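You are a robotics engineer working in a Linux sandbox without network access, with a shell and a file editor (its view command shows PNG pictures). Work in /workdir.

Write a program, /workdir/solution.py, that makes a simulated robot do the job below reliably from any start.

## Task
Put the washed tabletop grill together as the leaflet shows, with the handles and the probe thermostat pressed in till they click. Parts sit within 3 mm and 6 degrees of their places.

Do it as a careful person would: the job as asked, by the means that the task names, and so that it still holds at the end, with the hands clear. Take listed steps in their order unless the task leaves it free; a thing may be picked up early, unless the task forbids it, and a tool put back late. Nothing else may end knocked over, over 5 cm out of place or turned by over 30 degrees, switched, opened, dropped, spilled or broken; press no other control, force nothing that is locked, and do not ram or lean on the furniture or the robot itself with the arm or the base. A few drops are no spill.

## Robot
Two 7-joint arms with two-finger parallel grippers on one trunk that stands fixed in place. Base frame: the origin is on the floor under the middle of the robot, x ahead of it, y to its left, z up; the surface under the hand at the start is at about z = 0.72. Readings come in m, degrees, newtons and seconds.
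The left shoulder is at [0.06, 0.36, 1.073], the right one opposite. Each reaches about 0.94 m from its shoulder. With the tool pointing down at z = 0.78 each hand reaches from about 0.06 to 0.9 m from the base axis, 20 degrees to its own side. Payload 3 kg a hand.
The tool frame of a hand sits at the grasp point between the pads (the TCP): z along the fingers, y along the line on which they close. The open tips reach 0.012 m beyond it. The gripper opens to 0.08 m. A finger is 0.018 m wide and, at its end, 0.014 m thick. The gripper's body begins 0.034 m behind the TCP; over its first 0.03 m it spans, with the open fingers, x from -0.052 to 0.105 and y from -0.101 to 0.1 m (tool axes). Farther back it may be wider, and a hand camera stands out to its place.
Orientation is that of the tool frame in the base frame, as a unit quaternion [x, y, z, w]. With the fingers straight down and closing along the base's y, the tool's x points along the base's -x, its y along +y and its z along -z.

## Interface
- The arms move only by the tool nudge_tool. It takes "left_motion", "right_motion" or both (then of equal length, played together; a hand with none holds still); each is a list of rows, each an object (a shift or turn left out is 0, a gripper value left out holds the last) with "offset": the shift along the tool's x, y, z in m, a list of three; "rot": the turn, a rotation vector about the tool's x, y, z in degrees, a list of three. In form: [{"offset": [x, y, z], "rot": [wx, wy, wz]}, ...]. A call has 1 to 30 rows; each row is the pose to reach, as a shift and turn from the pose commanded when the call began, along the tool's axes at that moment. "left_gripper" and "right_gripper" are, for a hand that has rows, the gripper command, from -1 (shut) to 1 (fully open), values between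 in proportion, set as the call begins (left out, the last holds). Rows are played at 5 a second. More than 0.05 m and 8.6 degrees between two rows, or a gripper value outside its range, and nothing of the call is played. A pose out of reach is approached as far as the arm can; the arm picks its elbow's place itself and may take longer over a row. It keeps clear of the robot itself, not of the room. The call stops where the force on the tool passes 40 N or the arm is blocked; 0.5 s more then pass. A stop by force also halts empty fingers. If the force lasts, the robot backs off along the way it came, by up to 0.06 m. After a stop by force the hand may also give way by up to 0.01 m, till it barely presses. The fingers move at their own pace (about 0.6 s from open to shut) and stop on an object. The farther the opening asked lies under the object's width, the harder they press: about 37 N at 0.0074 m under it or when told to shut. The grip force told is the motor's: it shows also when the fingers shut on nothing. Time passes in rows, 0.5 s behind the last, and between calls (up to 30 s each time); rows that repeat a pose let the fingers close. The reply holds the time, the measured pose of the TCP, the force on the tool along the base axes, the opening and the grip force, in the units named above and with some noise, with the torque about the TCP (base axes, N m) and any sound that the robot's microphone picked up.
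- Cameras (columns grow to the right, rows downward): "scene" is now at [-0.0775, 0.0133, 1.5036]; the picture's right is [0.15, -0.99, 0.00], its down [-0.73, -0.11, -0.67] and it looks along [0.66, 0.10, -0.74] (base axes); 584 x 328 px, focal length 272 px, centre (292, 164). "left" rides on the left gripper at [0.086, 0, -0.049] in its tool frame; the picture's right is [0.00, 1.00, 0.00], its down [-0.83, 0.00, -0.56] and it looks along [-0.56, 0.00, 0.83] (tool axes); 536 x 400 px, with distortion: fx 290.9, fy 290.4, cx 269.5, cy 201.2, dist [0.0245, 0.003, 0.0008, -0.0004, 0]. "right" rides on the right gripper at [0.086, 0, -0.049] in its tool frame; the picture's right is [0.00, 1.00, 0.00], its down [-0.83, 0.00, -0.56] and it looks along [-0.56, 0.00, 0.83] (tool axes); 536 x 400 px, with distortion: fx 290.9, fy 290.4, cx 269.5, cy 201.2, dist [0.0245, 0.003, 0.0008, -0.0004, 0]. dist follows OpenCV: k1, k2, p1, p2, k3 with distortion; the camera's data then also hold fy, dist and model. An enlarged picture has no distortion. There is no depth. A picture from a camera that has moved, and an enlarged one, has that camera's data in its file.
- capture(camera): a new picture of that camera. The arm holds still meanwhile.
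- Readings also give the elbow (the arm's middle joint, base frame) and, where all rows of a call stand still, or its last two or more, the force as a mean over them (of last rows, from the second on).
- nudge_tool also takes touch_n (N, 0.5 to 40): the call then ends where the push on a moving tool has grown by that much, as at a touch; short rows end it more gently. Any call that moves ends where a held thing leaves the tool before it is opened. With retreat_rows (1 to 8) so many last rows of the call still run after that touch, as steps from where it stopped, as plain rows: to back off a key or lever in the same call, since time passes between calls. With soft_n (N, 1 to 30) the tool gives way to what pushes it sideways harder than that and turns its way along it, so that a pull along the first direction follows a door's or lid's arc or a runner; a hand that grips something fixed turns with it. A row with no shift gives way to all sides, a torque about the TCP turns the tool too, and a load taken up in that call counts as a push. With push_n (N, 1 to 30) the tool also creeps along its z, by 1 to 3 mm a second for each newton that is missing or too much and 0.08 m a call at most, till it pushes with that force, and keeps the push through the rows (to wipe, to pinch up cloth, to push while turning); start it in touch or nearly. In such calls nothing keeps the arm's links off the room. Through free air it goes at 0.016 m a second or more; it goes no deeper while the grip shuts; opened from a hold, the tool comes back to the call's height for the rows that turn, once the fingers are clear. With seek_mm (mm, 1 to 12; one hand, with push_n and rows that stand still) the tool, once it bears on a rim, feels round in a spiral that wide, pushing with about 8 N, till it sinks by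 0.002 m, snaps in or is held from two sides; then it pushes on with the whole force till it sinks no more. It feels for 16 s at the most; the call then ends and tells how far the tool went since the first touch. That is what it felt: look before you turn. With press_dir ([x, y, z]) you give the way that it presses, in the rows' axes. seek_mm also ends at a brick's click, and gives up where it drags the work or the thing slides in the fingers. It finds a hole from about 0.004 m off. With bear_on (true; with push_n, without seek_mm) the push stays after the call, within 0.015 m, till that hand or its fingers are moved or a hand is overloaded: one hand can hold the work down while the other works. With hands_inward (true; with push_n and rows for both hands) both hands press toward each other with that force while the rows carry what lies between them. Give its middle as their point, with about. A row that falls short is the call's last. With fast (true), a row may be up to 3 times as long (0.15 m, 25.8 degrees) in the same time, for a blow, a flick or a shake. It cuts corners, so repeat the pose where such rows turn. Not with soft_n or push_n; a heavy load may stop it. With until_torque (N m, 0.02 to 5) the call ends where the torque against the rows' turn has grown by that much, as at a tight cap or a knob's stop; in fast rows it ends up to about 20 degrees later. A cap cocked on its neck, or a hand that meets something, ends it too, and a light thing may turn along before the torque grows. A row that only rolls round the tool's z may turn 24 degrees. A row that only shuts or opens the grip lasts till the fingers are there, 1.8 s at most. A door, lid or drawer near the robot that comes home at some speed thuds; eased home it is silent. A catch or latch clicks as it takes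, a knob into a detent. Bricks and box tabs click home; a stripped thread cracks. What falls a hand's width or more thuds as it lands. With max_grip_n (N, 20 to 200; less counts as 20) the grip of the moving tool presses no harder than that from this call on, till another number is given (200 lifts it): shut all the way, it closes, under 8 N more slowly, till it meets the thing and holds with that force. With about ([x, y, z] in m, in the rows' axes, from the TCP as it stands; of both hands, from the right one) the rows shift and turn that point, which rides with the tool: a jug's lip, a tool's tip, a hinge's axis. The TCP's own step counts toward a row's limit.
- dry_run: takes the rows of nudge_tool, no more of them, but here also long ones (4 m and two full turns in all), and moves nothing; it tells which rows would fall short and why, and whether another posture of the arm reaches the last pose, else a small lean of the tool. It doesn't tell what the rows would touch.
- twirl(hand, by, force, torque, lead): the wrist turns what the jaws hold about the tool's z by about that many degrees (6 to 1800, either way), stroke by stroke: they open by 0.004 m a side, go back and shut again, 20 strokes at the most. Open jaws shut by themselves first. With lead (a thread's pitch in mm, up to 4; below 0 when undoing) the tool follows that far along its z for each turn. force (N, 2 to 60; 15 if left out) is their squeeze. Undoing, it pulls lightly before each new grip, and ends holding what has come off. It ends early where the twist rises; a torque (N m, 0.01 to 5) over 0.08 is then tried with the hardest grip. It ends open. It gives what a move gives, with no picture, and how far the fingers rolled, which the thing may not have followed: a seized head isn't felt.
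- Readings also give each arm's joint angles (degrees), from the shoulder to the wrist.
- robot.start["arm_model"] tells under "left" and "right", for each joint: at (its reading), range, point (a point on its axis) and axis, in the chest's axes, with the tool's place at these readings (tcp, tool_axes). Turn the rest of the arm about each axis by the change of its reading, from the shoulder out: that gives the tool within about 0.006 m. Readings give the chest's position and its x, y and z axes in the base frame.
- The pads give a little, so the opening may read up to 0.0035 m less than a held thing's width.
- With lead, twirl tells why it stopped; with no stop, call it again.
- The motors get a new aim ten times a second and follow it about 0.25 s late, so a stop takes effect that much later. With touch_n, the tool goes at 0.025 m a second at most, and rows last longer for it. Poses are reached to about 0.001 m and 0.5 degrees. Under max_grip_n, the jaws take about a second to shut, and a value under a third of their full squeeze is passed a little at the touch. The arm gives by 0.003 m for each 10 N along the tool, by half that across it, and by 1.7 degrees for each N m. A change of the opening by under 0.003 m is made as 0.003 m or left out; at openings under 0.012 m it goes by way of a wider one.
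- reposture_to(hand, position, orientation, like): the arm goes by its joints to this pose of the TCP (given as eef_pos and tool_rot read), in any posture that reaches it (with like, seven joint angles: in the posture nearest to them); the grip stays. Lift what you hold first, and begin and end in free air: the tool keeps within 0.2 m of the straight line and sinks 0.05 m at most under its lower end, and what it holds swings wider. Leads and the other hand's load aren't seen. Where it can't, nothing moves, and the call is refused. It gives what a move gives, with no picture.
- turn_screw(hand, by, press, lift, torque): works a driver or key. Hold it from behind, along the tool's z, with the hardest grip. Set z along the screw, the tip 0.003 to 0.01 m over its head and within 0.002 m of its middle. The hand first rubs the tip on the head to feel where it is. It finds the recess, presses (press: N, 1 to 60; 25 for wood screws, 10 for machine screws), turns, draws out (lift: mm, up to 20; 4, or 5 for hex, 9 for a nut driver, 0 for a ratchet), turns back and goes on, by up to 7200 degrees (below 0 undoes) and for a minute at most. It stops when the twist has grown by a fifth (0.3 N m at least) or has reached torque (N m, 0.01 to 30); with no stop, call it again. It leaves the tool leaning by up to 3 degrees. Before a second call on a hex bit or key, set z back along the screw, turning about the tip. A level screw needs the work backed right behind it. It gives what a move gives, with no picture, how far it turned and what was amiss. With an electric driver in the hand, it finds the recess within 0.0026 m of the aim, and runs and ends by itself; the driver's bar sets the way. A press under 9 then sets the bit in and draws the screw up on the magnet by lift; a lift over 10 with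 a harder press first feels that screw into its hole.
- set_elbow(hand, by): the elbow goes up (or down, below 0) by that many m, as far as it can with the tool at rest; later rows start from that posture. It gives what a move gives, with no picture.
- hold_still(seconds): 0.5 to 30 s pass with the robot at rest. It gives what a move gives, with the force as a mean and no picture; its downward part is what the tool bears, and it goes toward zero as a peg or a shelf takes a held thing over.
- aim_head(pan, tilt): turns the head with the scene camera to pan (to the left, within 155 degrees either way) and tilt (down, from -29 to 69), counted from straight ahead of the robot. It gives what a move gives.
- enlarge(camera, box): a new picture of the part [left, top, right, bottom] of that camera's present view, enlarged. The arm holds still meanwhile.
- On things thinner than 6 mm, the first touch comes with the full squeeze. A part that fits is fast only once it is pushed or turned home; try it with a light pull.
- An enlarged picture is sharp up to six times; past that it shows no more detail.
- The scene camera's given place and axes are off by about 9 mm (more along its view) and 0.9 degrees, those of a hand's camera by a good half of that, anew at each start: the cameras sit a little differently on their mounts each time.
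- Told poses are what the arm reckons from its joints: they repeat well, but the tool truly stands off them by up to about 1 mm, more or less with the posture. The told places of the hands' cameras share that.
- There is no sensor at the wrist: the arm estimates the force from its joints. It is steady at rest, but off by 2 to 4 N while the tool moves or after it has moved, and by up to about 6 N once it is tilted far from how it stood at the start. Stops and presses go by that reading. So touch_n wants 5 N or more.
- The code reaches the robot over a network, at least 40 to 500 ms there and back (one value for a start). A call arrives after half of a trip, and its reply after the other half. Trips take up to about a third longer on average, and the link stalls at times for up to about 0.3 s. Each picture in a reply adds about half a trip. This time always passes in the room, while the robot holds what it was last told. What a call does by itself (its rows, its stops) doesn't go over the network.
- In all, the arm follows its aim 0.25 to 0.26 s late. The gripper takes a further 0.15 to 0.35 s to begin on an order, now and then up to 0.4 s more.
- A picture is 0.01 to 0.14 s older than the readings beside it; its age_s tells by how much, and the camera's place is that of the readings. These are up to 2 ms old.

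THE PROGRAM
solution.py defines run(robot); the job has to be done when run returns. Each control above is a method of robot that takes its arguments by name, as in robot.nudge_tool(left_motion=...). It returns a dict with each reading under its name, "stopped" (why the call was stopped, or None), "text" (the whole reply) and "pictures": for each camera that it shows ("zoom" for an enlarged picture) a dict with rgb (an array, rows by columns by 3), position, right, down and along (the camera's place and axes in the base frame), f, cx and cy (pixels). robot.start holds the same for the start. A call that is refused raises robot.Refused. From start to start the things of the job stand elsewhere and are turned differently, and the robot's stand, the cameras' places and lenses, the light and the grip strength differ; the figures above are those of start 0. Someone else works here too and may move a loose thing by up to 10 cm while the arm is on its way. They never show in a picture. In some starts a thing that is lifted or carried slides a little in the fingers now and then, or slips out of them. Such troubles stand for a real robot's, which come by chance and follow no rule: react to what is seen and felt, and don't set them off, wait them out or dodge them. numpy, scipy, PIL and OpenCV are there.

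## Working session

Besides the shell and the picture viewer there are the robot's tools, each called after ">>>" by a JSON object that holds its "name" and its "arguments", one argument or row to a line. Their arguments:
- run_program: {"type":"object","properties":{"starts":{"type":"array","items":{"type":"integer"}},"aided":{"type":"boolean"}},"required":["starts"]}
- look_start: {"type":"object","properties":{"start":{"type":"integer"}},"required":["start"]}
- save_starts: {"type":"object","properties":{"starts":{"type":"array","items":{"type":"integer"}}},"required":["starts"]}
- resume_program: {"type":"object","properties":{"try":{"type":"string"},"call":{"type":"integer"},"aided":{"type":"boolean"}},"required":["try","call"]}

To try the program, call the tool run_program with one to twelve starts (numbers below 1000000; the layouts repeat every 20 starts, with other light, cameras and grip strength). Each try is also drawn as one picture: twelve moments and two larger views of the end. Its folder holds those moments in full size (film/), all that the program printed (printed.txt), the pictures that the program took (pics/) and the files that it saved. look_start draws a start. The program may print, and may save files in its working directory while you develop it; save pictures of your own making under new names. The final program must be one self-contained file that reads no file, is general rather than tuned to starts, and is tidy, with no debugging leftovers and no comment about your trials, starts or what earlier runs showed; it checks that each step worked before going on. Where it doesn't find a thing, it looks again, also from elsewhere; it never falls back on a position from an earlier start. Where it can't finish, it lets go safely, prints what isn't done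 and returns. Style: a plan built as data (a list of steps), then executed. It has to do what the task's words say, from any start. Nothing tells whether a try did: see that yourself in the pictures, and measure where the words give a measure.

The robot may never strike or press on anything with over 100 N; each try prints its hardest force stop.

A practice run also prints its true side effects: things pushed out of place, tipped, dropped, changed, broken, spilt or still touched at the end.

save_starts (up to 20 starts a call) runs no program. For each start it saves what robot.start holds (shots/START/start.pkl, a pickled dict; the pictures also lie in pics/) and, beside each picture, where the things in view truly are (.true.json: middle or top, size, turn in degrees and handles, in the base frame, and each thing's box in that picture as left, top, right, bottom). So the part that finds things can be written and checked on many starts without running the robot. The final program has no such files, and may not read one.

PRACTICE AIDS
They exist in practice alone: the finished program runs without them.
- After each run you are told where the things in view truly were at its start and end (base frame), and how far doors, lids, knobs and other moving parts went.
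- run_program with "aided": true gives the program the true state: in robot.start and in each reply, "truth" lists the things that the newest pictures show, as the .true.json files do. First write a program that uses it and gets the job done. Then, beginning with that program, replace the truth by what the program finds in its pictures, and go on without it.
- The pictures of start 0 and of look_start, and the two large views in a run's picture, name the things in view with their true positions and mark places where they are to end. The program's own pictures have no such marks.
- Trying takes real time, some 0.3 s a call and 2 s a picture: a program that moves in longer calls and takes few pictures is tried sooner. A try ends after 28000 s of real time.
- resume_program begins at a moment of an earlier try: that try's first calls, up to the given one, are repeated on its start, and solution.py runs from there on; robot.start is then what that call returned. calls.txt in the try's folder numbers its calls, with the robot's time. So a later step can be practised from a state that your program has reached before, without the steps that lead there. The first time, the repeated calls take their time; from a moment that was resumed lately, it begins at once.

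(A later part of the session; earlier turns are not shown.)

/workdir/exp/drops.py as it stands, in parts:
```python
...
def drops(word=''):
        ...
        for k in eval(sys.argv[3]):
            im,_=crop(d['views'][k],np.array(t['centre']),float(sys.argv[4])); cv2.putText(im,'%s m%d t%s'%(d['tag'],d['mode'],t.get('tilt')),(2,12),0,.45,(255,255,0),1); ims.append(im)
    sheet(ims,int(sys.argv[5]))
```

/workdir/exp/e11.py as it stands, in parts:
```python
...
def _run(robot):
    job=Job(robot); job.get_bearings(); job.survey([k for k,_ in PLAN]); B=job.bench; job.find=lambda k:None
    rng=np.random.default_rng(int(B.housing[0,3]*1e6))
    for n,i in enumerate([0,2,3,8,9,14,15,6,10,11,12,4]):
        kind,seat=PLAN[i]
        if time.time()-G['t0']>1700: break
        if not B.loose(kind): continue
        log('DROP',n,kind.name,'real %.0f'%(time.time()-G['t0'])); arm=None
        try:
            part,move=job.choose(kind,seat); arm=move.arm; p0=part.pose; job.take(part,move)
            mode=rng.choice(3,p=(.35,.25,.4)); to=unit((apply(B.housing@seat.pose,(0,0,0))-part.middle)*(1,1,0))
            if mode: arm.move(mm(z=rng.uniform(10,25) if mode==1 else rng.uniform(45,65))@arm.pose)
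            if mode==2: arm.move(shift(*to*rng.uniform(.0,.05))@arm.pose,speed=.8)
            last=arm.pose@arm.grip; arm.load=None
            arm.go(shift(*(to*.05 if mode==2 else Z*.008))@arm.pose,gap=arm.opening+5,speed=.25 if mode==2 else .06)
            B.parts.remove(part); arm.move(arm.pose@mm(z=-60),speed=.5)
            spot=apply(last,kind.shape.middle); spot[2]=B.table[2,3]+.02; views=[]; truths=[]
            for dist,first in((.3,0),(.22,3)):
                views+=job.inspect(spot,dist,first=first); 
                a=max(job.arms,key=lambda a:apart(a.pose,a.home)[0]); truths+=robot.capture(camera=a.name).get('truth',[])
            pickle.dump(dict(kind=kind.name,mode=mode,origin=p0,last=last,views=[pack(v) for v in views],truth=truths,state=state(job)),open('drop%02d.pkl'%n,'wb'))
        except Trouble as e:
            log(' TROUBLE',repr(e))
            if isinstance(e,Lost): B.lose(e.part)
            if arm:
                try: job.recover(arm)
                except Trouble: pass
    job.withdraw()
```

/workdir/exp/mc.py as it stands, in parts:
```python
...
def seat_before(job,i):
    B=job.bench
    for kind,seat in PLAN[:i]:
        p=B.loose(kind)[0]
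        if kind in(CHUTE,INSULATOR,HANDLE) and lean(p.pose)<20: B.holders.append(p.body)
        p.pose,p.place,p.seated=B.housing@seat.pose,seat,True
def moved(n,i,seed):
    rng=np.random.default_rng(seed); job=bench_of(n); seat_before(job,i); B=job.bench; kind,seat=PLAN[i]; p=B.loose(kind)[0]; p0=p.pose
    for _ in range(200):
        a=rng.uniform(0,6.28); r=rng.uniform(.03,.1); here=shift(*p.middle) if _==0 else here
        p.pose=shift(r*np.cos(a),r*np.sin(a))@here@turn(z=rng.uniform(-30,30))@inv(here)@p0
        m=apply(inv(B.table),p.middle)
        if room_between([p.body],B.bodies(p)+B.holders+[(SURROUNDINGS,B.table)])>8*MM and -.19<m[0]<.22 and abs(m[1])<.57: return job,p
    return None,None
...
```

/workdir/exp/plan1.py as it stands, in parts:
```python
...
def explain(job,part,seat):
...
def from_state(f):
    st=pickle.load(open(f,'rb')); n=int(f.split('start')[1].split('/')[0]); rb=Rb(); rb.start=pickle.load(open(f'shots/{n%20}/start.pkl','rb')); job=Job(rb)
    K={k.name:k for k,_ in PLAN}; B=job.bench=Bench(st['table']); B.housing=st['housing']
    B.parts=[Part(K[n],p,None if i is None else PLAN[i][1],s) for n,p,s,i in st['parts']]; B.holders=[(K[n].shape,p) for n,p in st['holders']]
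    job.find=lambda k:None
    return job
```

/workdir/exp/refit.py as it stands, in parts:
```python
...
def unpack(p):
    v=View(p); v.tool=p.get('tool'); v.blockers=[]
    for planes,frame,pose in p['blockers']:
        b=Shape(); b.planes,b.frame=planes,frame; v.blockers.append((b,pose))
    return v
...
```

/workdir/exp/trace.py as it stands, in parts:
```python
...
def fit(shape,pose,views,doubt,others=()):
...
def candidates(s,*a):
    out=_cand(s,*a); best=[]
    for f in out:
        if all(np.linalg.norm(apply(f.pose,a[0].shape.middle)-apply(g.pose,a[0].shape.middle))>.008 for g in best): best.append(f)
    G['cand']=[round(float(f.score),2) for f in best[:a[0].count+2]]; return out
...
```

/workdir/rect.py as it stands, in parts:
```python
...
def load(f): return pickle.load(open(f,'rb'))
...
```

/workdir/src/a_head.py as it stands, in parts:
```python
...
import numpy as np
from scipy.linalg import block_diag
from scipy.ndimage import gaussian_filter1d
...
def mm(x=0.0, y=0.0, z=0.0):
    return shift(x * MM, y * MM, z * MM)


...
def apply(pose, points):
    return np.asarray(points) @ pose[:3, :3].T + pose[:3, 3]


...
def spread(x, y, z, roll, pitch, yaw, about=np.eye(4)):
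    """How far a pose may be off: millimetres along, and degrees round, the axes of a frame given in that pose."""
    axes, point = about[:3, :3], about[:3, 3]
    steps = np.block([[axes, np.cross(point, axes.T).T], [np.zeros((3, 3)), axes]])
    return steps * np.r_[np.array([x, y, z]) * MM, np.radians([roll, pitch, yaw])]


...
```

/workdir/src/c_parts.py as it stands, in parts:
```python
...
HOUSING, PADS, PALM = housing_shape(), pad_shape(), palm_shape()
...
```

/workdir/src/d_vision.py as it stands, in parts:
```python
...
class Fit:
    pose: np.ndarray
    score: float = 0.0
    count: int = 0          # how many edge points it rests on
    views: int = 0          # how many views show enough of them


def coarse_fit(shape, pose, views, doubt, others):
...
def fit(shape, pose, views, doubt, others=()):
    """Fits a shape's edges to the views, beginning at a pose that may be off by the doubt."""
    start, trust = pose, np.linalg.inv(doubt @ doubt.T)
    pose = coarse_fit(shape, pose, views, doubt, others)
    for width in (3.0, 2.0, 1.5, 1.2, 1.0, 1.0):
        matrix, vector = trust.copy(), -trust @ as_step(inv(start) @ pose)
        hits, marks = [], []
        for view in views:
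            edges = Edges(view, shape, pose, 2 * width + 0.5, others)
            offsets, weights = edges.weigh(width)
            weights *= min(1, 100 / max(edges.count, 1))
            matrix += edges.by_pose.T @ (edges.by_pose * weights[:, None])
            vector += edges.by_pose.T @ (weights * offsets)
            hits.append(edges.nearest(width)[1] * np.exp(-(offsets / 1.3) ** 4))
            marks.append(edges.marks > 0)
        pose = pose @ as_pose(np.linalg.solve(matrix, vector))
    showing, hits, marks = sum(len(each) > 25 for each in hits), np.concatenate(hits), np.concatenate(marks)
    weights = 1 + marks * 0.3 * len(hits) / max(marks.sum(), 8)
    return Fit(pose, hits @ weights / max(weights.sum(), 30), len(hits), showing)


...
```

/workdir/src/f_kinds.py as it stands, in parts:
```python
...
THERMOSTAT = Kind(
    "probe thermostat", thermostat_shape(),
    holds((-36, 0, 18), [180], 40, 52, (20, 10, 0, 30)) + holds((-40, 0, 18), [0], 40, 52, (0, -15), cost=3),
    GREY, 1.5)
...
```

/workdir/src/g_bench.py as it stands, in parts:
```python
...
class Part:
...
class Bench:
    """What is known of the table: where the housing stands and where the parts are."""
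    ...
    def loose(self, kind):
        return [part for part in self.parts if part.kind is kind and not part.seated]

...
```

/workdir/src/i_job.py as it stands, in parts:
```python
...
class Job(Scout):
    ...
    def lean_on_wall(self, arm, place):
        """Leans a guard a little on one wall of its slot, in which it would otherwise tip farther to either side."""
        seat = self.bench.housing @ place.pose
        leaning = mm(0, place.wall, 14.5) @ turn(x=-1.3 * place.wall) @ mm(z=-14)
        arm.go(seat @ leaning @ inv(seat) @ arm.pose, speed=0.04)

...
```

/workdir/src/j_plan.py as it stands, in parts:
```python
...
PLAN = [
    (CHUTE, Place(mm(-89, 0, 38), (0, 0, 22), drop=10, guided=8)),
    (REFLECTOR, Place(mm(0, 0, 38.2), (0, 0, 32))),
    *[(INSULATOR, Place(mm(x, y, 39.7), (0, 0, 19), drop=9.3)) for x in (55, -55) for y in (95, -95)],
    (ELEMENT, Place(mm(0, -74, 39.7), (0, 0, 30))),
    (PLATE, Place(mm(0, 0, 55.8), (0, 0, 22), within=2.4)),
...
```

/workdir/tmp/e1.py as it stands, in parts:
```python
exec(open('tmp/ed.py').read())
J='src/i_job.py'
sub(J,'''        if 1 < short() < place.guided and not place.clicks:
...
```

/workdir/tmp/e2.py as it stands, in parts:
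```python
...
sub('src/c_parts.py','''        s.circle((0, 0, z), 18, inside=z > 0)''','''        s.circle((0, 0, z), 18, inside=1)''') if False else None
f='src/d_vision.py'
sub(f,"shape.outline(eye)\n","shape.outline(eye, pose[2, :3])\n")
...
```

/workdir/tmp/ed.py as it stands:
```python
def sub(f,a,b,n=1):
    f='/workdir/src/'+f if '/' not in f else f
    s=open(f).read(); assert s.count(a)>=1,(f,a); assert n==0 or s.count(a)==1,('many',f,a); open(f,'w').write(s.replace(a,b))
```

View /workdir/tmp/b.png

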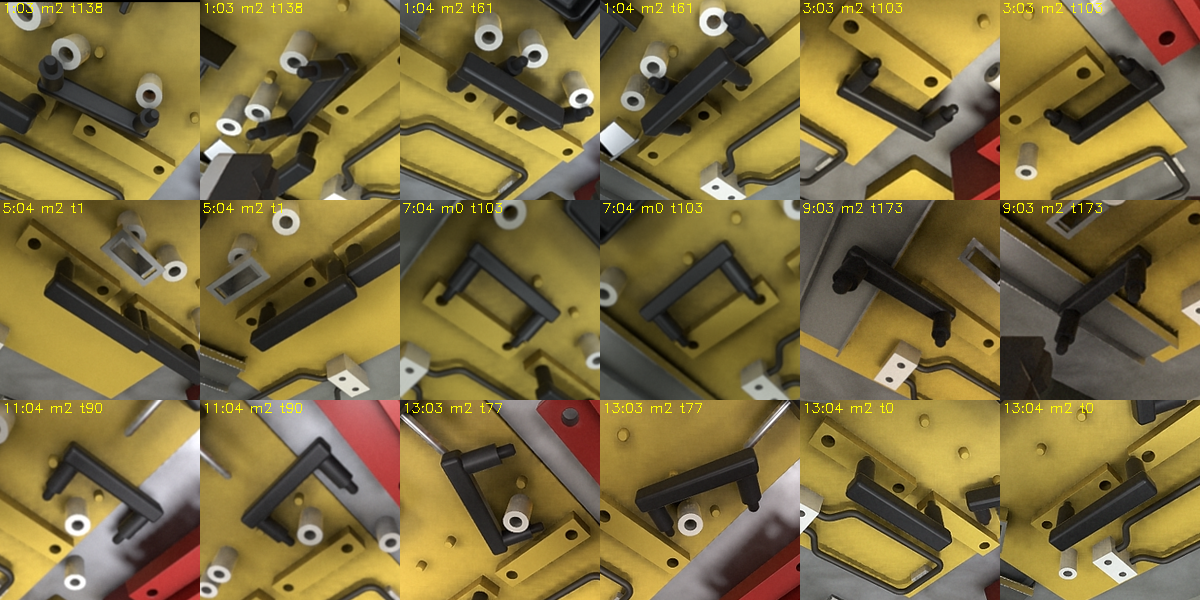

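View /workdir/tmp/a.png

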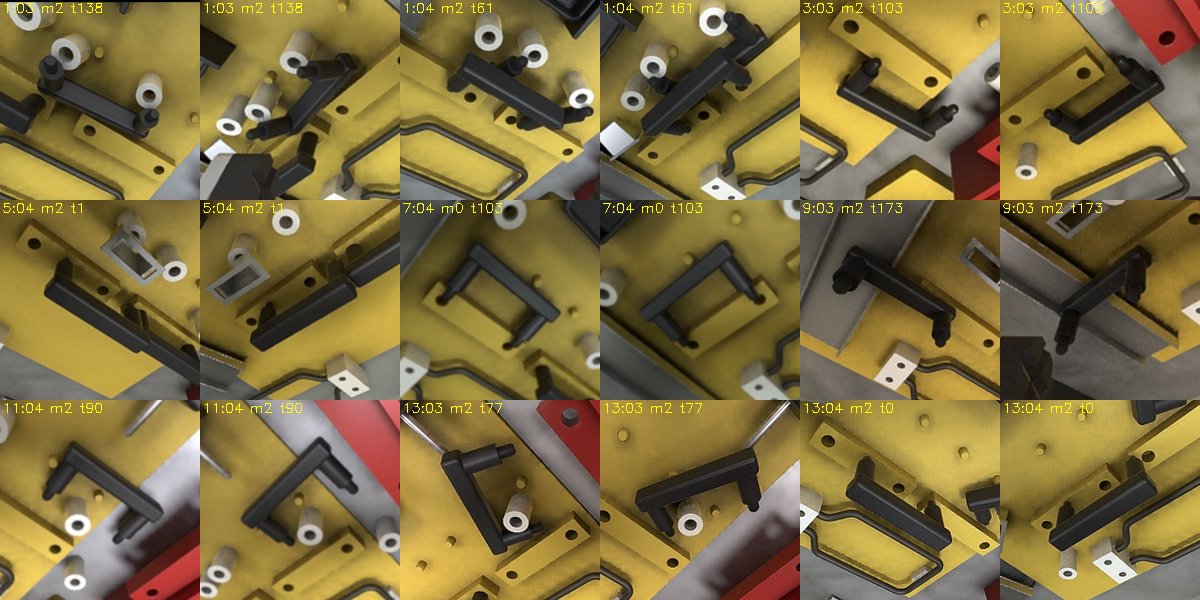

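```bash
cd /workdir && sed -i "s/crop(d\['views'\]\[k\]/crop(d['views'][min(k,len(d['views'])-1)]/" exp/drops.py && ./py exp/drops.py guard "t['tilt']>11" "[2,3]" .11 6 && cp tmp/a.png tmp/b.png; ./py exp/drops.py "" "t['tilt']>11 and 'guard' not in d['kind'] and 'handle' not in d['kind'] or t['centre'][2]>.755 and d['K'] in (CHUTE,INSULATOR)" "[2]" .06 6; ./py -c "
from exp.drops import *
print([(d['tag'],len(d['views'])) for d in drops() if len(d['views'])<4])"
```

```text
1:05 no truth
3:05 no truth
5:05 no truth
9:05 no truth
10:05 no truth
11:05 no truth
13:05 no truth
16:05 no truth
[('11:10', 3)]
```

View /workdir/tmp/b.png

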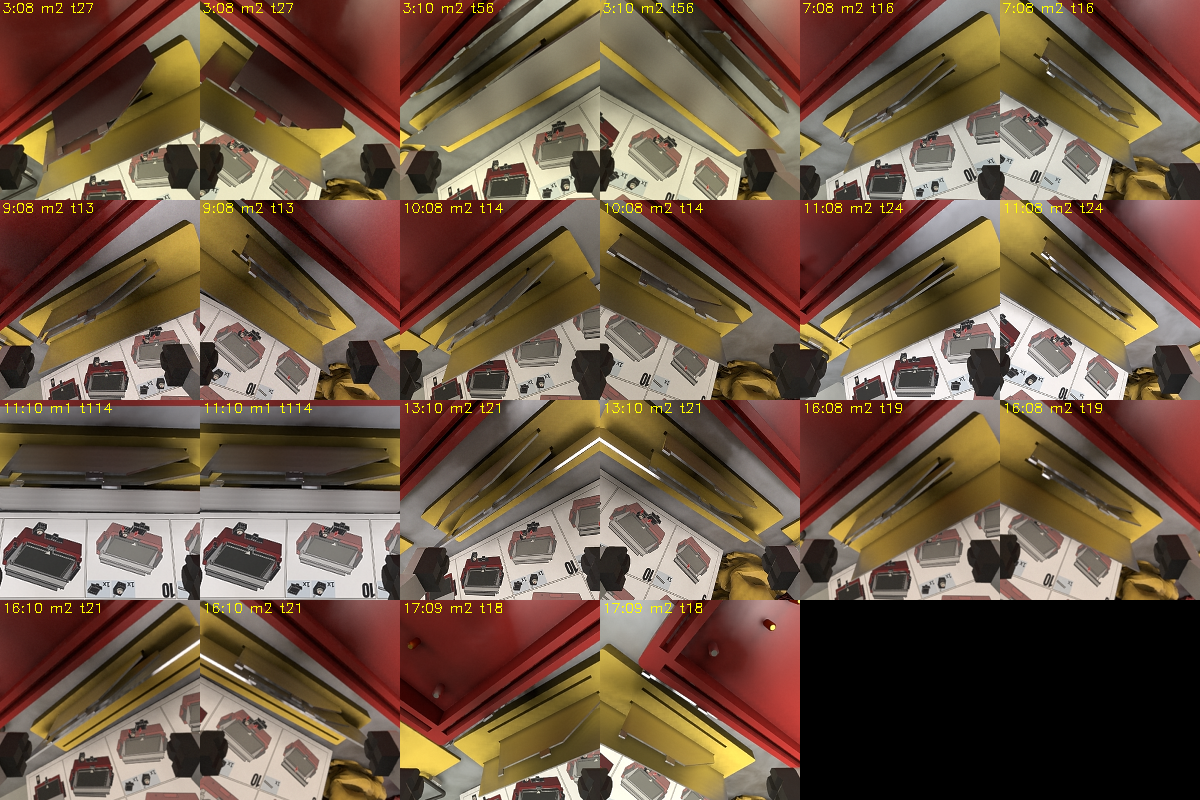

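View /workdir/tmp/a.png

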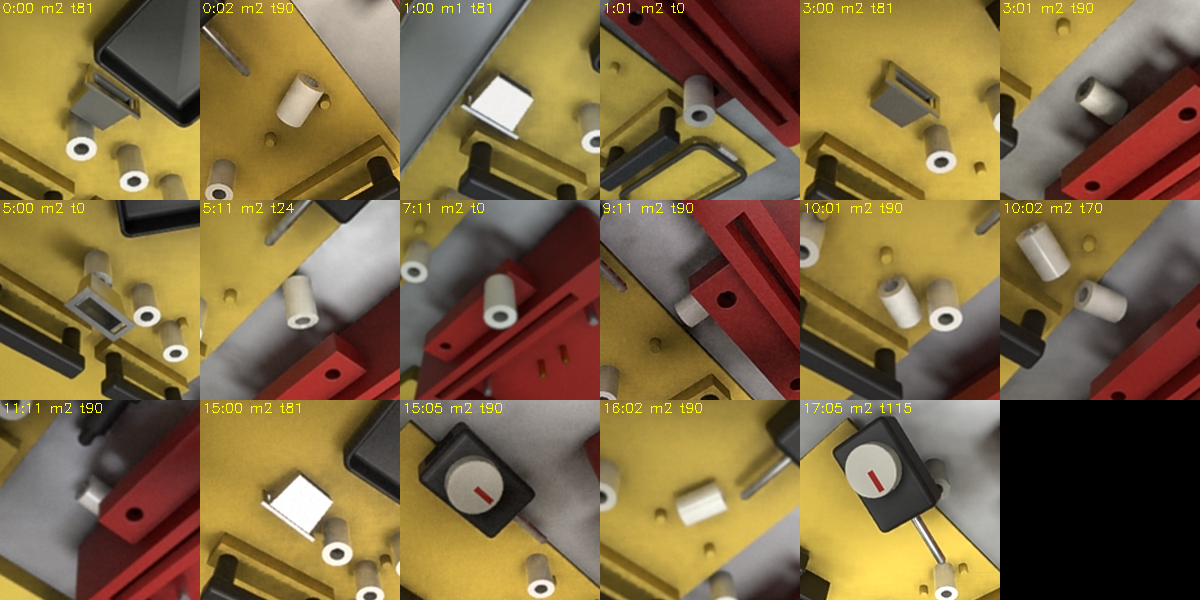

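```bash
cd /workdir && for s in 0 5 9; do echo == $s; grep -m1 -B7 "insulator is not free" runs/020_start$s/log.txt | cut -c1-175; done; echo == 7; grep -B3 "slipped.*call" runs/020_start7/log.txt runs/020_start1/log.txt -h| cut -c1-175; grep -h "TAKE.*\(thermo\|cup\)" runs/020_start7/log.txt; grep -h "RECOGNISE probe" runs/020_start0/log.txt | cut -c1-200
```

```text
== 0
   #71 t215 l go<move<travel n12 g26  err [-1.9  0.7  0.4 -0.  -0.3 -0.2] F [ 0.3  0.6 -0.6] gap 25.8 q [ 10  23  19 137 -19  24  41]  
  FIT f006_take_insulator 0.81/111  moved [ 0.9  0.2 -0.9 -0.4 -0.6 -0. ] in housing [-133.7 -160.8    0.2    0.1    0.1   -4. ]
  FIT f007_take_insulator 0.81/111  moved [ 1.   0.2 -1.  -0.4 -0.6 -0. ] in housing [-133.6 -160.8    0.1    0.1    0.1   -4. ]
   #73 t218 l go<move<settle n4   err [ -0.5  -0.6 -13.3  -1.2  -0.3  -0.2] F [-6.1  1.  30.4] gap 26.2 q   
   #74 t219 l go<move<settle n4   err [ -0.5  -0.7 -13.2  -1.6  -0.3  -0.3] F [-6.3  2.4 29.1] gap 26.2 q   
   #75 t221 l go<feel<take n12  {'touch_n': 7} err [ -0.4  -0.8 -37.4  -1.5  -0.   -0.3] F [-1.  -1.5  1.6] gap 25.8 q [ 12  24  16 136 -21  23  44] stopped in row 4 (left han
   #76 t223 l go<feel<feel n12  {'touch_n': 8} err [ -0.1  -0.4 -37.5  -1.5  -0.2  -0.4] F [-0.6  0.1 -0.5] gap 25.8 q [ 12  24  16 136 -21  23  44] stopped in row 3 (left han
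 TROUBLE Lost('the insulator is not free to be grasped')
== 5
   #64 t187 r go<move<travel n8 g80.0  err [ 0.3 -0.4  0.5 -0.1  0.1 -0.1] F [-1.   0.4  0.8] gap 79.9 q   
   #65 t192 l go<move<travel n19 g26  err [-2.1  1.7  0.8  0.  -0.  -0.1] F [ 0.9  0.  -0.1] gap 26.4 q [ 40  55  18  76 -20  51  59]  
  FIT f005_take_insulator 1.00/112  moved [ 0.7  0.9 -0.4  0.5  0.3  0. ] in housing [ -13.4 -300.2    5.9    0.    -0.2   -3.6]
   #67 t194 l go<move<settle n4   err [-1.7 -0.6 -3.1  0.3 -0.  -0.1] F [0.7 0.5 4.7] gap 26.2 q   
   #68 t195 l go<move<settle n3   err [-1.5 -0.7 -2.6  0.5 -0.2 -0.2] F [1.1 2.3 8.8] gap 26.0 q   
   #69 t197 l go<feel<take n9  {'touch_n': 7} err [ -1.6  -1.5 -27.3   0.6  -0.4  -0.2] F [0.  0.9 2.7] gap 26.2 q [ 41  57  18  75 -20  50  60] stopped in row 4 (left hand): 
   #70 t198 l go<feel<feel n9  {'touch_n': 8} err [ -1.1  -0.9 -27.5   0.1  -0.1  -0.2] F [0.8 0.4 1.3] gap 26.2 q [ 41  58  18  74 -20  51  59] stopped in row 3 (left hand): 
 TROUBLE Lost('the insulator is not free to be grasped')
== 9
   #63 t174 r go<move<travel n11 g80.0  err [ 1.1 -0.3  0.5 -0.3  0.1  0.1] F [-0.9  0.4 -1. ] gap 79.8 q [  1 -28 -17 154  -9  54  -8]  
   #64 t178 l go<move<travel n17 g26  err [-1.4  0.   0.5 -0.1  0.1 -0.1] F [-0.3  2.9 -1.7] gap 25.6 q [ 30  46  17  92 -17  44  74]  
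  FIT f005_take_insulator 0.90/111  moved [ 1.9  0.  -0.3 -0.   0.3 -0. ] in housing [ -13.4 -343.     7.    -0.3   -0.1   18.7]
   #66 t180 l go<move<settle n4   err [-0.6 -0.2 -0.  -0.1 -0.1 -0.1] F [ 2.2  1.5 -0.7] gap 25.6 q   
   #67 t182 l go<feel<take n9  {'touch_n': 7} err [-0.2 -0.1 -1.4  0.2 -0.2 -0.1] F [-0.7  1.6  3.4] gap 25.6 q [ 32  51  15  90 -18  40  74]  
   #68 t184 l go<feel<take n10  {'touch_n': 5} err [-0.6 -0.4 -9.5  0.1  0.   0.3] F [-0.9  1.7  0.5] gap 25.6 q [ 31  51  15  90 -18  41  73] stopped in row 5 (left hand): TO
   #69 t186 l go<feel<feel n10  {'touch_n': 6} err [-0.4  0.  -9.5  0.1  0.   0.3] F [-0.2  1.7 -0.3] gap 25.6 q [ 32  51  15  90 -18  41  73] stopped in row 4 (left hand): TO
 TROUBLE Lost('the insulator is not free to be grasped')
== 7
   #142 t329 r set_gap<take<take n4 g0  err [-0.3 -0.5 -0.1 -0.1 -0.5 -0.1] F [0.4 1.3 2.9] gap 39.6 q   
   #143 t332 r go<feel<take n10  {'touch_n': 14} err [ 0.4  0.4  0.2 -0.   0.   0.1] F [-0.6  0.6 -1.7] gap 39.6 q [  22   25   12  140  -18   16 -129]  
 TROUBLE Lost('the probe thermostat slipped out of the fingers')
 TROUBLE Lost('the probe thermostat slipped out of the fingers') call 144
--
   #156 t356 l go<feel<take n9  {'touch_n': 5} err [ 0.3 -0.9  0.4  0.1  0.1  0.2] F [-1.7  0.2  1.1] gap 34.0 q [  41   46   16  104  -22   33 -109]  
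   #157 t358 l set_gap<take<take n4 g0  err [-0.1  0.  -0.  -0.1  0.  -0. ] F [-1.8  0.4  1. ] gap 21.2 q   
 TROUBLE Lost('the grease cup slipped out of the fingers')
 TROUBLE Lost('the grease cup slipped out of the fingers') call 158
--
   #228 t471 l set_gap<take<take n4 g0  err [ 0.1 -0.  -0.   0.1  0.1  0. ] F [-1.1  0.5 -0.8] gap 1.6 q   
   #229 t474 l go<feel<take n10  {'touch_n': 14} err [ 0.4  0.2  0.2 -0.1 -0.1 -0. ] F [ 1.  -0.7 -2.4] gap 1.6 q [ 12  54  10  76 -12  49 -65]  
 TROUBLE Lost('the sloped splash guard slipped out of the fingers')
 TROUBLE Lost('the sloped splash guard slipped out of the fingers') call 230
 TAKE probe thermostat right hold 2 slack 0 at [ -95.1 -235.     5.9    0.7    0.     0.7] to [-104.  -88.   10.    0.    0.    0.]
 TAKE grease cup left hold 3 slack 0 at [-109.9 -340.4    6.7   -0.2   -0.1    0. ] to [-72.3   0.   10.    0.    0.    0. ]
  RECOGNISE probe thermostat v [5, 6] [array([ -96.6, -235.8,    5.2,    0.1,    0.2,    0.5])] missing 0 scores [0.94, 0.64, 0.54] 12s
```

```bash
cd /workdir && ./py -c "
from exp.drops import *
st=pickle.load(open('runs/020_start0/drop00.pkl','rb')); H=st['state']['table']
for n,v in [(f[-7:],unpack(pickle.load(open(f,'rb')))) for f in sorted(glob.glob('runs/020_start0/v*.pkl'))]+[('d%d'%i,unpack(v)) for i,v in enumerate(st['views'])]:
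    f=fit(HOUSING,H,[v],spread(1,1,1,.1,.1,.1)); print(n,'%.2f/%d'%(f.score,f.count),end=' | ')
"; echo; sed -n 1,70p runs/020_start0/log.txt | cut -c1-60 | grep -v "FIT\|RECOG" | awk '{printf "%s %s %s %s; ", $1,$2,$3,$4}' | cut -c1-1500; ls runs/020_start0/pics | head -40 | tr '\n' ' '
```

```text
v01.pkl 0.97/412 | v02.pkl 0.94/383 | v03.pkl 0.98/603 | v04.pkl 0.87/471 | v05.pkl 0.95/834 | v06.pkl 0.98/534 | v07.pkl 0.00/0 | v08.pkl 0.03/1 | d0 0.98/309 | d1 0.98/209 | d2 0.95/159 | d3 0.00/0 | 
#1 t3 r go<move<travel; #2 t5 l go<move<travel; #5 t10 l go<move<travel; #7 t13 l go<move<travel; #9 t19 l go<move<travel; #11 t23 l go<move<travel; #14 t30 l go<move<travel; #15 t34 r go<move<travel; #17 t37 r go<move<travel; #19 t41 r go<move<travel; #22 t47 r go<move<travel; #24 t51 l go<move<travel; #26 t55 l go<move<travel; #28 t66 l go<move<travel; #30 t70 l go<move<travel; #32 t93 l go<move<travel; #34 t97 l go<move<travel; #36 t125 l go<move<travel; #37 t128 r go<move<travel; #39 t132 r go<move<travel; #41 t146 r go<move<travel; #43 t150 r go<move<travel; DROP 0 grease chute; TAKE grease chute left; #45 t154 r go<move<travel; #46 t157 r go<move<travel; #47 t159 r go<move<travel; #48 t164 l go<move<travel; #50 t166 l go<move<settle; #51 t169 l go<feel<take; #52 t171 l go<feel<take; #53 t173 l set_gap<take<take; #54 t176 l go<feel<take; #55 t178 l go<move<_run; #56 t179 l go<move<_run; #57 t182 l go<_run<run; #58 t184 l go<move<_run; #59 t187 l go<move<travel; #60 t190 r go<move<travel; #62 t194 r go<move<travel; #65 t198 r go<move<travel; #67 t202 r go<move<travel; DROP 1 insulator real; TAKE insulator left hold; #70 t212 r go<move<travel; #71 t215 l go<move<travel; #73 t218 l go<move<settle; #74 t219 l go<move<settle; 
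000_left.json 000_left.png 000_right.json 000_right.png 000_scene.json 000_scene.png 004_zoom.json 004_zoom.png 005_zoom.json 005_zoom.png 007_zoom.json 007_zoom.png 010_zoom.json 010_zoom.png 013_zoom.json 013_zoom.png 015_zoom.json 015_zoom.png 016_zoom.json 016_zoom.png 021_zoom.json 021_zoom.png 024_zoom.json 024_zoom.png 026_zoom.json 026_zoom.png 027_zoom.json 027_zoom.png 030_zoom.json 030_zoom.png 033_zoom.json 033_zoom.png 036_zoom.json 036_zoom.png 039_zoom.json 039_zoom.png 041_zoom.json 041_zoom.png 044_zoom.json 044_zoom.png 
```

```bash
cd /workdir && python3 - <<'E'
exec(open('tmp/ed.py').read())
sub('exp/mc.py',"        p=B.loose(kind)[0]\n        if kind in","        if not B.loose(kind): continue\n        p=B.loose(kind)[0]\n        if kind in")
sub('exp/mc.py',"kind,seat=PLAN[i]; p=B.loose(kind)[0]; p0=p.pose","kind,seat=PLAN[i]\n    if not B.loose(kind): return None,None\n    p=B.loose(kind)[0]; p0=p.pose")
E
export OMP_NUM_THREADS=1; (timeout 560 ./py exp/mc.py "[14]" "range(20)" 4 > tmp/mc14.txt 2>&1 &) ; timeout 560 ./py exp/mc.py "[15]" "range(20)" 4 2>&1 | tail -5; cat tmp/mc14.txt
```

```text
grease cup 0 of 80 16s 
```

```bash
cd /workdir && sleep 100; cat tmp/mc14.txt; ps aux | grep mc.py | head -3 | cut -c1-150; ./py -c "
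from exp.plan1 import *
job=from_state('runs/020_start0/stateC1.pkl'); p=job.bench.loose(THERMOSTAT)[0]; explain(job,p,PLAN[14][1])
job=from_state('runs/018_start67/stateC1.pkl'); p=job.bench.loose(THERMOSTAT)[0]; explain(job,p,PLAN[14][1])"
```

```text
probe thermostat 8 of 80 64s 0/1(-26,-221) 0/2(-47,-196) 2/0(-77,-172) 6/3(-90,-181) 7/2(-76,-215) 8/1(-63,-210) 11/3(-28,-199) 19/1(-109,-165)
agent    10958  0.0  0.0   4320  2640 ?        S    16:34   0:00 grep mc.py
== probe thermostat [   0.4  -241.09    2.94] 0.7276948341228057
   pick r  0:0,-1p/hous 1:0,-1p/hous 2:0,-1p/hous 3:1,-1p/hous 4:0,-1p/hous 5:0,-1p/hous
   pick l  0:2,-1p/hous 1:0,-1p/hous 2:0,-1p/hous 3:2,-1p/hous 4:0,-1p/hous 5:1,-1p/hous
   place r  0:0,19 1:0,20 2:0,14 3:0,17 4:0,10 5:0,19
   place l  0:inf,19 1:inf,20 2:2,14 3:inf,17 4:2,10 5:inf,19
== probe thermostat [ -30.34 -241.76    4.18] -0.8454312226602075
   pick r  0:4,-0p/hous 1:1,-0p/hous 2:0,-1p/andle 3:inf,-0p/hous 4:0,-0p/hous 5:2,-0p/hous
   pick l  0:0,-0p/hous 1:0,-0p/hous 2:0,-1p/andle 3:0,-0p/hous 4:0,-0p/hous 5:0,-0p/hous
   place r  0:0,14 1:0,4 2:0,6 3:0,17 4:0,8 5:0,18
   place l  0:inf,14 1:2,4 2:0,6 3:inf,17 4:0,8 5:3,18
```

```bash
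cd /workdir && grep -A400 "^STEP 15" runs/018_start79/log.txt | grep -v "^   #" | cut -c1-190 | head -24; echo; grep -A200 "^STEP 8" runs/018_start79/log.txt | grep "TAKE\|TROUBLE\|RECOG\|STEP\|INSERT" | cut -c1-170 | head -22
```

```text
STEP 15 grease cup call 584 t 1154 real 2184
 TAKE grease cup right hold 0 slack 0 at [ -89.4 -333.1    6.2   -0.3    0.2  102.9] to [-72.3   0.   10.    0.    0.    0. ]
  FIT f224_take_cup 0.96/315  moved [-2.3 -0.1 -0.2  0.  -0.4 -0.2] in housing [ -88.8 -335.4    6.     0.1   -0.1  102.6]
  FIT f225_close_view_housing 0.52/41  moved [ 0.5  0.   0.   0.  -0.   0. ] in housing [ 0.5  0.   0.   0.  -0.   0. ]
  FIT f226_follow_housing_housing 0.98/53  moved [ 0.5 -1.   0.   0.  -0.   0.3] in housing [ 0.5 -1.   0.   0.  -0.   0.3]
  FIT f227_close_view_housing 0.35/23  moved [ 0.2  1.  -0.2  0.   0.   0. ] in housing [ 0.2  1.  -0.2  0.   0.   0. ]
  FIT f228_line_up_cup 0.91/237 0.91/237 0.00/0 moved [-0.3 -0.  -0.1 -0.1 -0.1  0.2] in housing [-159.5    0.9   34.6   -0.3   -0.     0.5]
  FIT f229_follow_housing_housing 0.98/56  moved [ 0.7 -1.1  0.   0.   0.   0.3] in housing [ 0.7 -1.1  0.   0.   0.   0.3]
  FIT f230_close_view_housing 0.03/5  moved [ 0.1  0.   0.   0.  -0.   0. ] in housing [ 0.1  0.   0.   0.  -0.   0. ]
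  FIT f231_line_up_cup 0.93/240 0.93/239 0.00/0 moved [ 0.  -0.  -0.  -0.1 -0.1  0. ] in housing [-159.1    0.3   12.2   -0.4   -0.1   -0. ]
  INSERT True off [-3.  -0.9 -0.2] clicked False
  FIT f232_follow_housing_housing 0.92/51  moved [ 0.4 -1.1 -0.   0.  -0.   0.3] in housing [ 0.4 -1.1 -0.   0.  -0.   0.3]
  FIT f233_close_view_housing 0.41/40  moved [ 1.8 -0.2  0.3 -0.  -0.   0. ] in housing [ 1.8 -0.2  0.3 -0.  -0.   0. ]
  FIT f234_verify_cup 0.90/70 0.90/70 0.00/0 moved [-2.4 -0.7  0.5 -0.1 -0.5 -0.2] in housing [-74.7  -0.7  10.5  -0.1  -0.5  -0.2]
  ISAT False [-2.4 -0.7  0.5 -0.1 -0.5 -0.2]
  FIT f235_follow_housing_housing 0.90/329  moved [ 1.5 -0.7  0.  -0.   0.   0.6] in housing [ 1.5 -0.7  0.  -0.   0.   0.6]
  FIT f236_examine_cup 0.51/83 0.56/60 0.39/23 moved [ 2.9  0.7  1.5  1.   0.5 -0.7] in housing [-69.4   0.7  11.5   1.    0.5  -0.7]
  FIT f237_examine_cup 0.60/255 0.59/157 0.61/98 moved [ 0.9 -0.7 -8.2  0.2 -2.9 -0. ] in housing [-75.3   0.2   2.4   0.1  -3.4  -0.9]
  ISAT False [-3.   0.2 -7.6  0.1 -3.4 -0.9]
 TAKE grease cup right hold 1 slack 0 at [-75.3   0.2   2.4   0.1  -3.4  -0.9] to [-72.3   0.   10.    0.    0.    0. ]
  FIT f238_take_cup 0.61/20  moved [-5.5 -0.   1.6 -0.   0.9  0. ] in housing [-80.9   0.2   3.6   0.1  -2.4  -0.9]
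  FIT f239_take_cup 0.61/20  moved [-6.3 -0.1  0.5 -0.   0.1  0. ] in housing [-81.6   0.1   2.5   0.1  -3.3  -0.9]
 TROUBLE Lost('the grease cup is not where it was') call 632
  FIT f240_follow_housing_housing 0.82/479  moved [ 0.1 -0.1  0.  -0.   0.   0. ] in housing [ 0.1 -0.1  0.  -0.   0.   0. ]

STEP 8 carrying handle call 262 t 554 real 1150
 TAKE carrying handle right hold 0 slack 0 at [  54.2 -243.     7.9    0.3   -0.2  -85.3] to [   0. -153.   38.    0.    0.    0.]
 TROUBLE Lost('the carrying handle slipped out of the fingers') call 270
  RECOGNISE carrying handle v [9, 10] [array([  53.2, -242.1,    7.4,   -0.1,    0.3,  -85.9])] missing 0 scores [0.93, 0.63, 0.6, 0.52] 4s
 TAKE carrying handle right hold 0 slack 0 at [  63.2 -352.6    7.6   -0.5    0.    94.5] to [   0. -153.   38.    0.    0.    0.]
 TROUBLE Lost('the carrying handle slipped out of the fingers') call 287
  RECOGNISE carrying handle v [11, 12] [array([  34.8, -358.3,   13.8,   71. ,  -63.9,  -65.1])] missing 0 scores [0.95, 0.65, 0.54, 0.48] 6s
 TAKE carrying handle right hold 0 slack 0 at [  53.3 -242.1    7.4   -0.1    0.3  -85.9] to [   0. -153.   38.    0.    0.    0.]
  INSERT True off [ 0.  -0.2  0.2] clicked False
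 TAKE carrying handle left hold 0 slack 0 at [  -0.  -152.6   39.5    0.8   -0.     0. ] to [  0. 153.  38.   0.   0.   0.]
  INSERT True off [1.2 0.5 0.8] clicked True
STEP 9 carrying handle call 346 t 722 real 1385
 TAKE carrying handle right hold 10 slack 0 at [  34.8 -358.4   13.8   71.   -63.9  -65.1] to [   0. -153.   38.    0.    0.    0.]
 TROUBLE Lost('the carrying handle is not free to be grasped') call 354
  RECOGNISE carrying handle v [13, 14] [array([  35. , -358.5,   13.4,   70.4,  -63.3,  -65.6])] missing 0 scores [0.87, 0.58, 0.51, 0.49] 11s
 TAKE carrying handle right hold 9 slack 0 at [  35.  -358.5   13.4   70.4  -63.3  -65.6] to [   0. -153.   38.    0.    0.    0.]
  INSERT True off [ 1.3 -0.7  1.5] clicked False
 TAKE carrying handle right hold 0 slack 0 at [  -0.1 -152.7   40.     0.1   -0.8  180. ] to [   0. -153.   38.    0.    0.    0.]
  INSERT True off [ 0.1 -0.   0. ] clicked True
STEP 10 sloped splash guard call 417 t 860 real 1634
 TAKE sloped splash guard left hold 22 slack -4 at [179.7  17.    4.6   3.7  -4.2 -89.1] to [  5. 129.  44.   0.   0.   0.]
```

```bash
cd /workdir && python3 - <<'E'
exec(open('tmp/ed.py').read())
f='src/d_vision.py'
sub(f,'''    views: int = 0          # how many views show enough of them
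''','''    views: int = 0          # how many views show enough of them
    all_round: float = 0.0  # the score of the edges that run in the direction in which it is least
''')
sub(f,'''        hits, marks = [], []
''','''        hits, marks, least = [], [], []
''')
sub(f,'''            marks.append(edges.marks > 0)
''','''            marks.append(edges.marks > 0)
            met, all_ = (edges.normals.T @ (edges.normals * np.c_[share]) for share in (hits[-1], [1]))
            least.append(eigh(met, all_ + 3 * np.eye(2), eigvals_only=True)[0])
''')
sub(f,"len(hits), showing)","len(hits), showing, np.mean(least))")
sub('src/a_head.py',"from scipy.linalg import block_diag","from scipy.linalg import block_diag, eigh")
sub('src/i_job.py','''leaning = mm(0, place.wall, 14.5)''','''leaning = mm(0, 1.7 * place.wall, 14.5)''')
E
cat > exp/fd.py <<'E'
# offline finder test on the drop survey
from exp.drops import *
import time
def bench_for(d):
    st=d['state']; B=Bench(st['table']); B.housing=st['housing']; K={k.name:k for k,_ in PLAN}
    B.parts=[Part(K[n],p) for n,p,s,i in st['parts']]; B.holders=[(K[n].shape,p) for n,p in st['holders']]
    return B
def tilt(p): return np.degrees(np.arccos(p[2,2]))
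def err(d,pose): return np.linalg.norm(apply(pose,d['K'].shape.middle)-d['t']['centre'])*1000
def show(d,fs,n=3):
    best=[]
    for f in fs:
        if all(np.linalg.norm(apply(f.pose,d['K'].shape.middle)-apply(g.pose,d['K'].shape.middle))>.008 for g in best): best.append(f)
    return ' | '.join('%.2f a%.2f e%.0f t%.0f'%(f.score,f.all_round,err(d,f.pose),tilt(f.pose)) for f in best[:n])
def base(d):
    B=bench_for(d); t=time.time(); fs=B.candidates(d['K'],d['views'][:2],(4,))
    return '%6s t%-3s %s  %.0fs'%(d['tag'],d['t']['tilt'],show(d,fs),time.time()-t)
if __name__=='__main__':
    for d in drops(sys.argv[1]):
        if d['t'] and eval(sys.argv[2]): print(base(d),flush=True)
E
export OMP_NUM_THREADS=1; (./py exp/fd.py handle "d['t']['tilt']>0 or d['t']['centre'][2]>.755" > tmp/o1.txt;  ./py exp/fd.py insul "d['t']['tilt']>0" >> tmp/o1.txt) & ./py exp/fd.py guard "d['t']['tilt']>7"; wait; cat tmp/o1.txt
```

```text
  0:08 t10  0.85 a0.68 e2 t10 | 0.70 a0.40 e11 t8 | 0.64 a0.44 e14 t8  17s
  0:09 t10  0.88 a0.70 e24 t10 | 0.84 a0.74 e1 t7 | 0.74 a0.49 e11 t7  17s
  0:10 t10  0.90 a0.35 e2 t11 | 0.70 a0.20 e8 t4 | 0.69 a0.14 e9 t3  6s
  1:09 t8   0.86 a0.65 e2 t8 | 0.71 a0.30 e11 t6 | 0.69 a0.31 e9 t10  18s
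  3:08 t27  0.74 a0.00 e328 t10 | 0.70 a0.55 e38 t4 | 0.65 a0.35 e223 t8  16s
  3:10 t56  0.67 a0.03 e77 t11 | 0.63 a0.06 e84 t12 | 0.62 a0.10 e90 t11  6s
  5:10 t10  0.95 a0.38 e2 t10 | 0.73 a0.14 e9 t2 | 0.69 a0.11 e11 t7  7s
  7:08 t16  0.73 a0.33 e8 t15 | 0.61 a0.22 e89 t5 | 0.61 a0.21 e96 t5  17s
  9:08 t13  0.61 a0.25 e24 t10 | 0.58 a0.26 e109 t8 | 0.57 a0.28 e16 t7  18s
  9:10 t10  0.88 a0.34 e1 t10 | 0.71 a0.08 e11 t9 | 0.69 a0.27 e10 t4  6s
 10:08 t14  0.67 a0.35 e19 t12 | 0.63 a0.24 e50 t6 | 0.57 a0.27 e53 t6  17s
 10:10 t10  0.89 a0.75 e1 t10 | 0.74 a0.47 e8 t3 | 0.68 a0.31 e12 t6  7s
 11:08 t24  0.78 a0.22 e206 t5 | 0.77 a0.24 e228 t5 | 0.75 a0.21 e237 t5  18s
 11:10 t114 0.63 a0.53 e32 t6 | 0.54 a0.29 e49 t12 | 0.54 a0.31 e34 t5  7s
 13:08 t10  0.91 a0.73 e1 t10 | 0.79 a0.47 e11 t6 | 0.69 a0.46 e12 t9  18s
 13:10 t21  0.75 a0.10 e14 t2 | 0.71 a0.13 e41 t2 | 0.64 a0.09 e91 t1  7s
 15:10 t8   0.91 a0.02 e3 t9 | 0.81 a0.01 e11 t5 | 0.72 a0.18 e10 t8  7s
 16:08 t19  0.68 a0.06 e315 t10 | 0.58 a0.13 e56 t5 | 0.57 a0.27 e94 t5  19s
 16:10 t21  0.70 a0.07 e14 t3 | 0.68 a0.07 e14 t1 | 0.68 a0.05 e12 t4  7s
 17:09 t18  0.89 a0.81 e68 t3 | 0.74 a0.38 e26 t10 | 0.72 a0.37 e30 t8  19s
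 17:10 t10  0.92 a0.35 e2 t9 | 0.72 a0.27 e10 t7 | 0.70 a0.39 e18 t8  7s
  1:03 t138 0.53 a0.14 e237 t2 | 0.51 a0.07 e252 t1 | 0.49 a0.15 e86 t91  4s
  1:04 t61  0.58 a0.36 e128 t91 | 0.51 a0.25 e27 t2 | 0.50 a0.26 e120 t91  4s
  3:03 t103 0.77 a0.73 e3 t93 | 0.55 a0.47 e10 t90 | 0.52 a0.41 e12 t88  4s
  5:04 t1   0.80 a0.48 e2 t1 | 0.74 a0.37 e85 t1 | 0.65 a0.19 e14 t1  4s
  7:04 t103 0.89 a0.59 e115 t1 | 0.74 a0.67 e0 t92 | 0.66 a0.31 e103 t2  4s
  9:03 t173 0.80 a0.54 e32 t2 | 0.65 a0.16 e33 t3 | 0.55 a0.12 e39 t1  4s
 11:04 t90  0.89 a0.77 e155 t1 | 0.85 a0.75 e0 t89 | 0.62 a0.33 e10 t89  4s
 13:03 t77  0.69 a0.62 e1 t87 | 0.59 a0.49 e9 t89 | 0.51 a0.45 e14 t90  4s
 13:04 t0   0.70 a0.25 e5 t1 | 0.65 a0.18 e9 t0 | 0.60 a0.14 e19 t1  4s
  0:02 t90  0.87 a0.70 e124 t0 | 0.86 a0.76 e1 t90 | 0.54 a0.38 e50 t90  4s
  3:01 t90  0.86 a0.76 e1 t87 | 0.54 a0.49 e46 t91 | 0.51 a0.31 e17 t89  4s
  5:11 t24  0.96 a0.87 e67 t0 | 0.93 a0.83 e122 t1 | 0.62 a0.50 e3 t1  4s
  9:11 t90  0.86 a0.69 e1 t89 | 0.62 a0.34 e20 t89 | 0.59 a0.51 e13 t89  4s
 10:01 t90  0.75 a0.67 e1 t89 | 0.54 a0.29 e148 t91 | 0.48 a0.38 e11 t1  4s
 10:02 t70  0.88 a0.78 e44 t89 | 0.75 a0.65 e3 t88 | 0.70 a0.56 e240 t88  4s
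 11:11 t90  0.83 a0.71 e164 t0 | 0.79 a0.66 e2 t90 | 0.63 a0.33 e186 t2  4s
 16:02 t90  0.86 a0.78 e80 t1 | 0.85 a0.75 e2 t92 | 0.46 a0.36 e91 t90  4s
```

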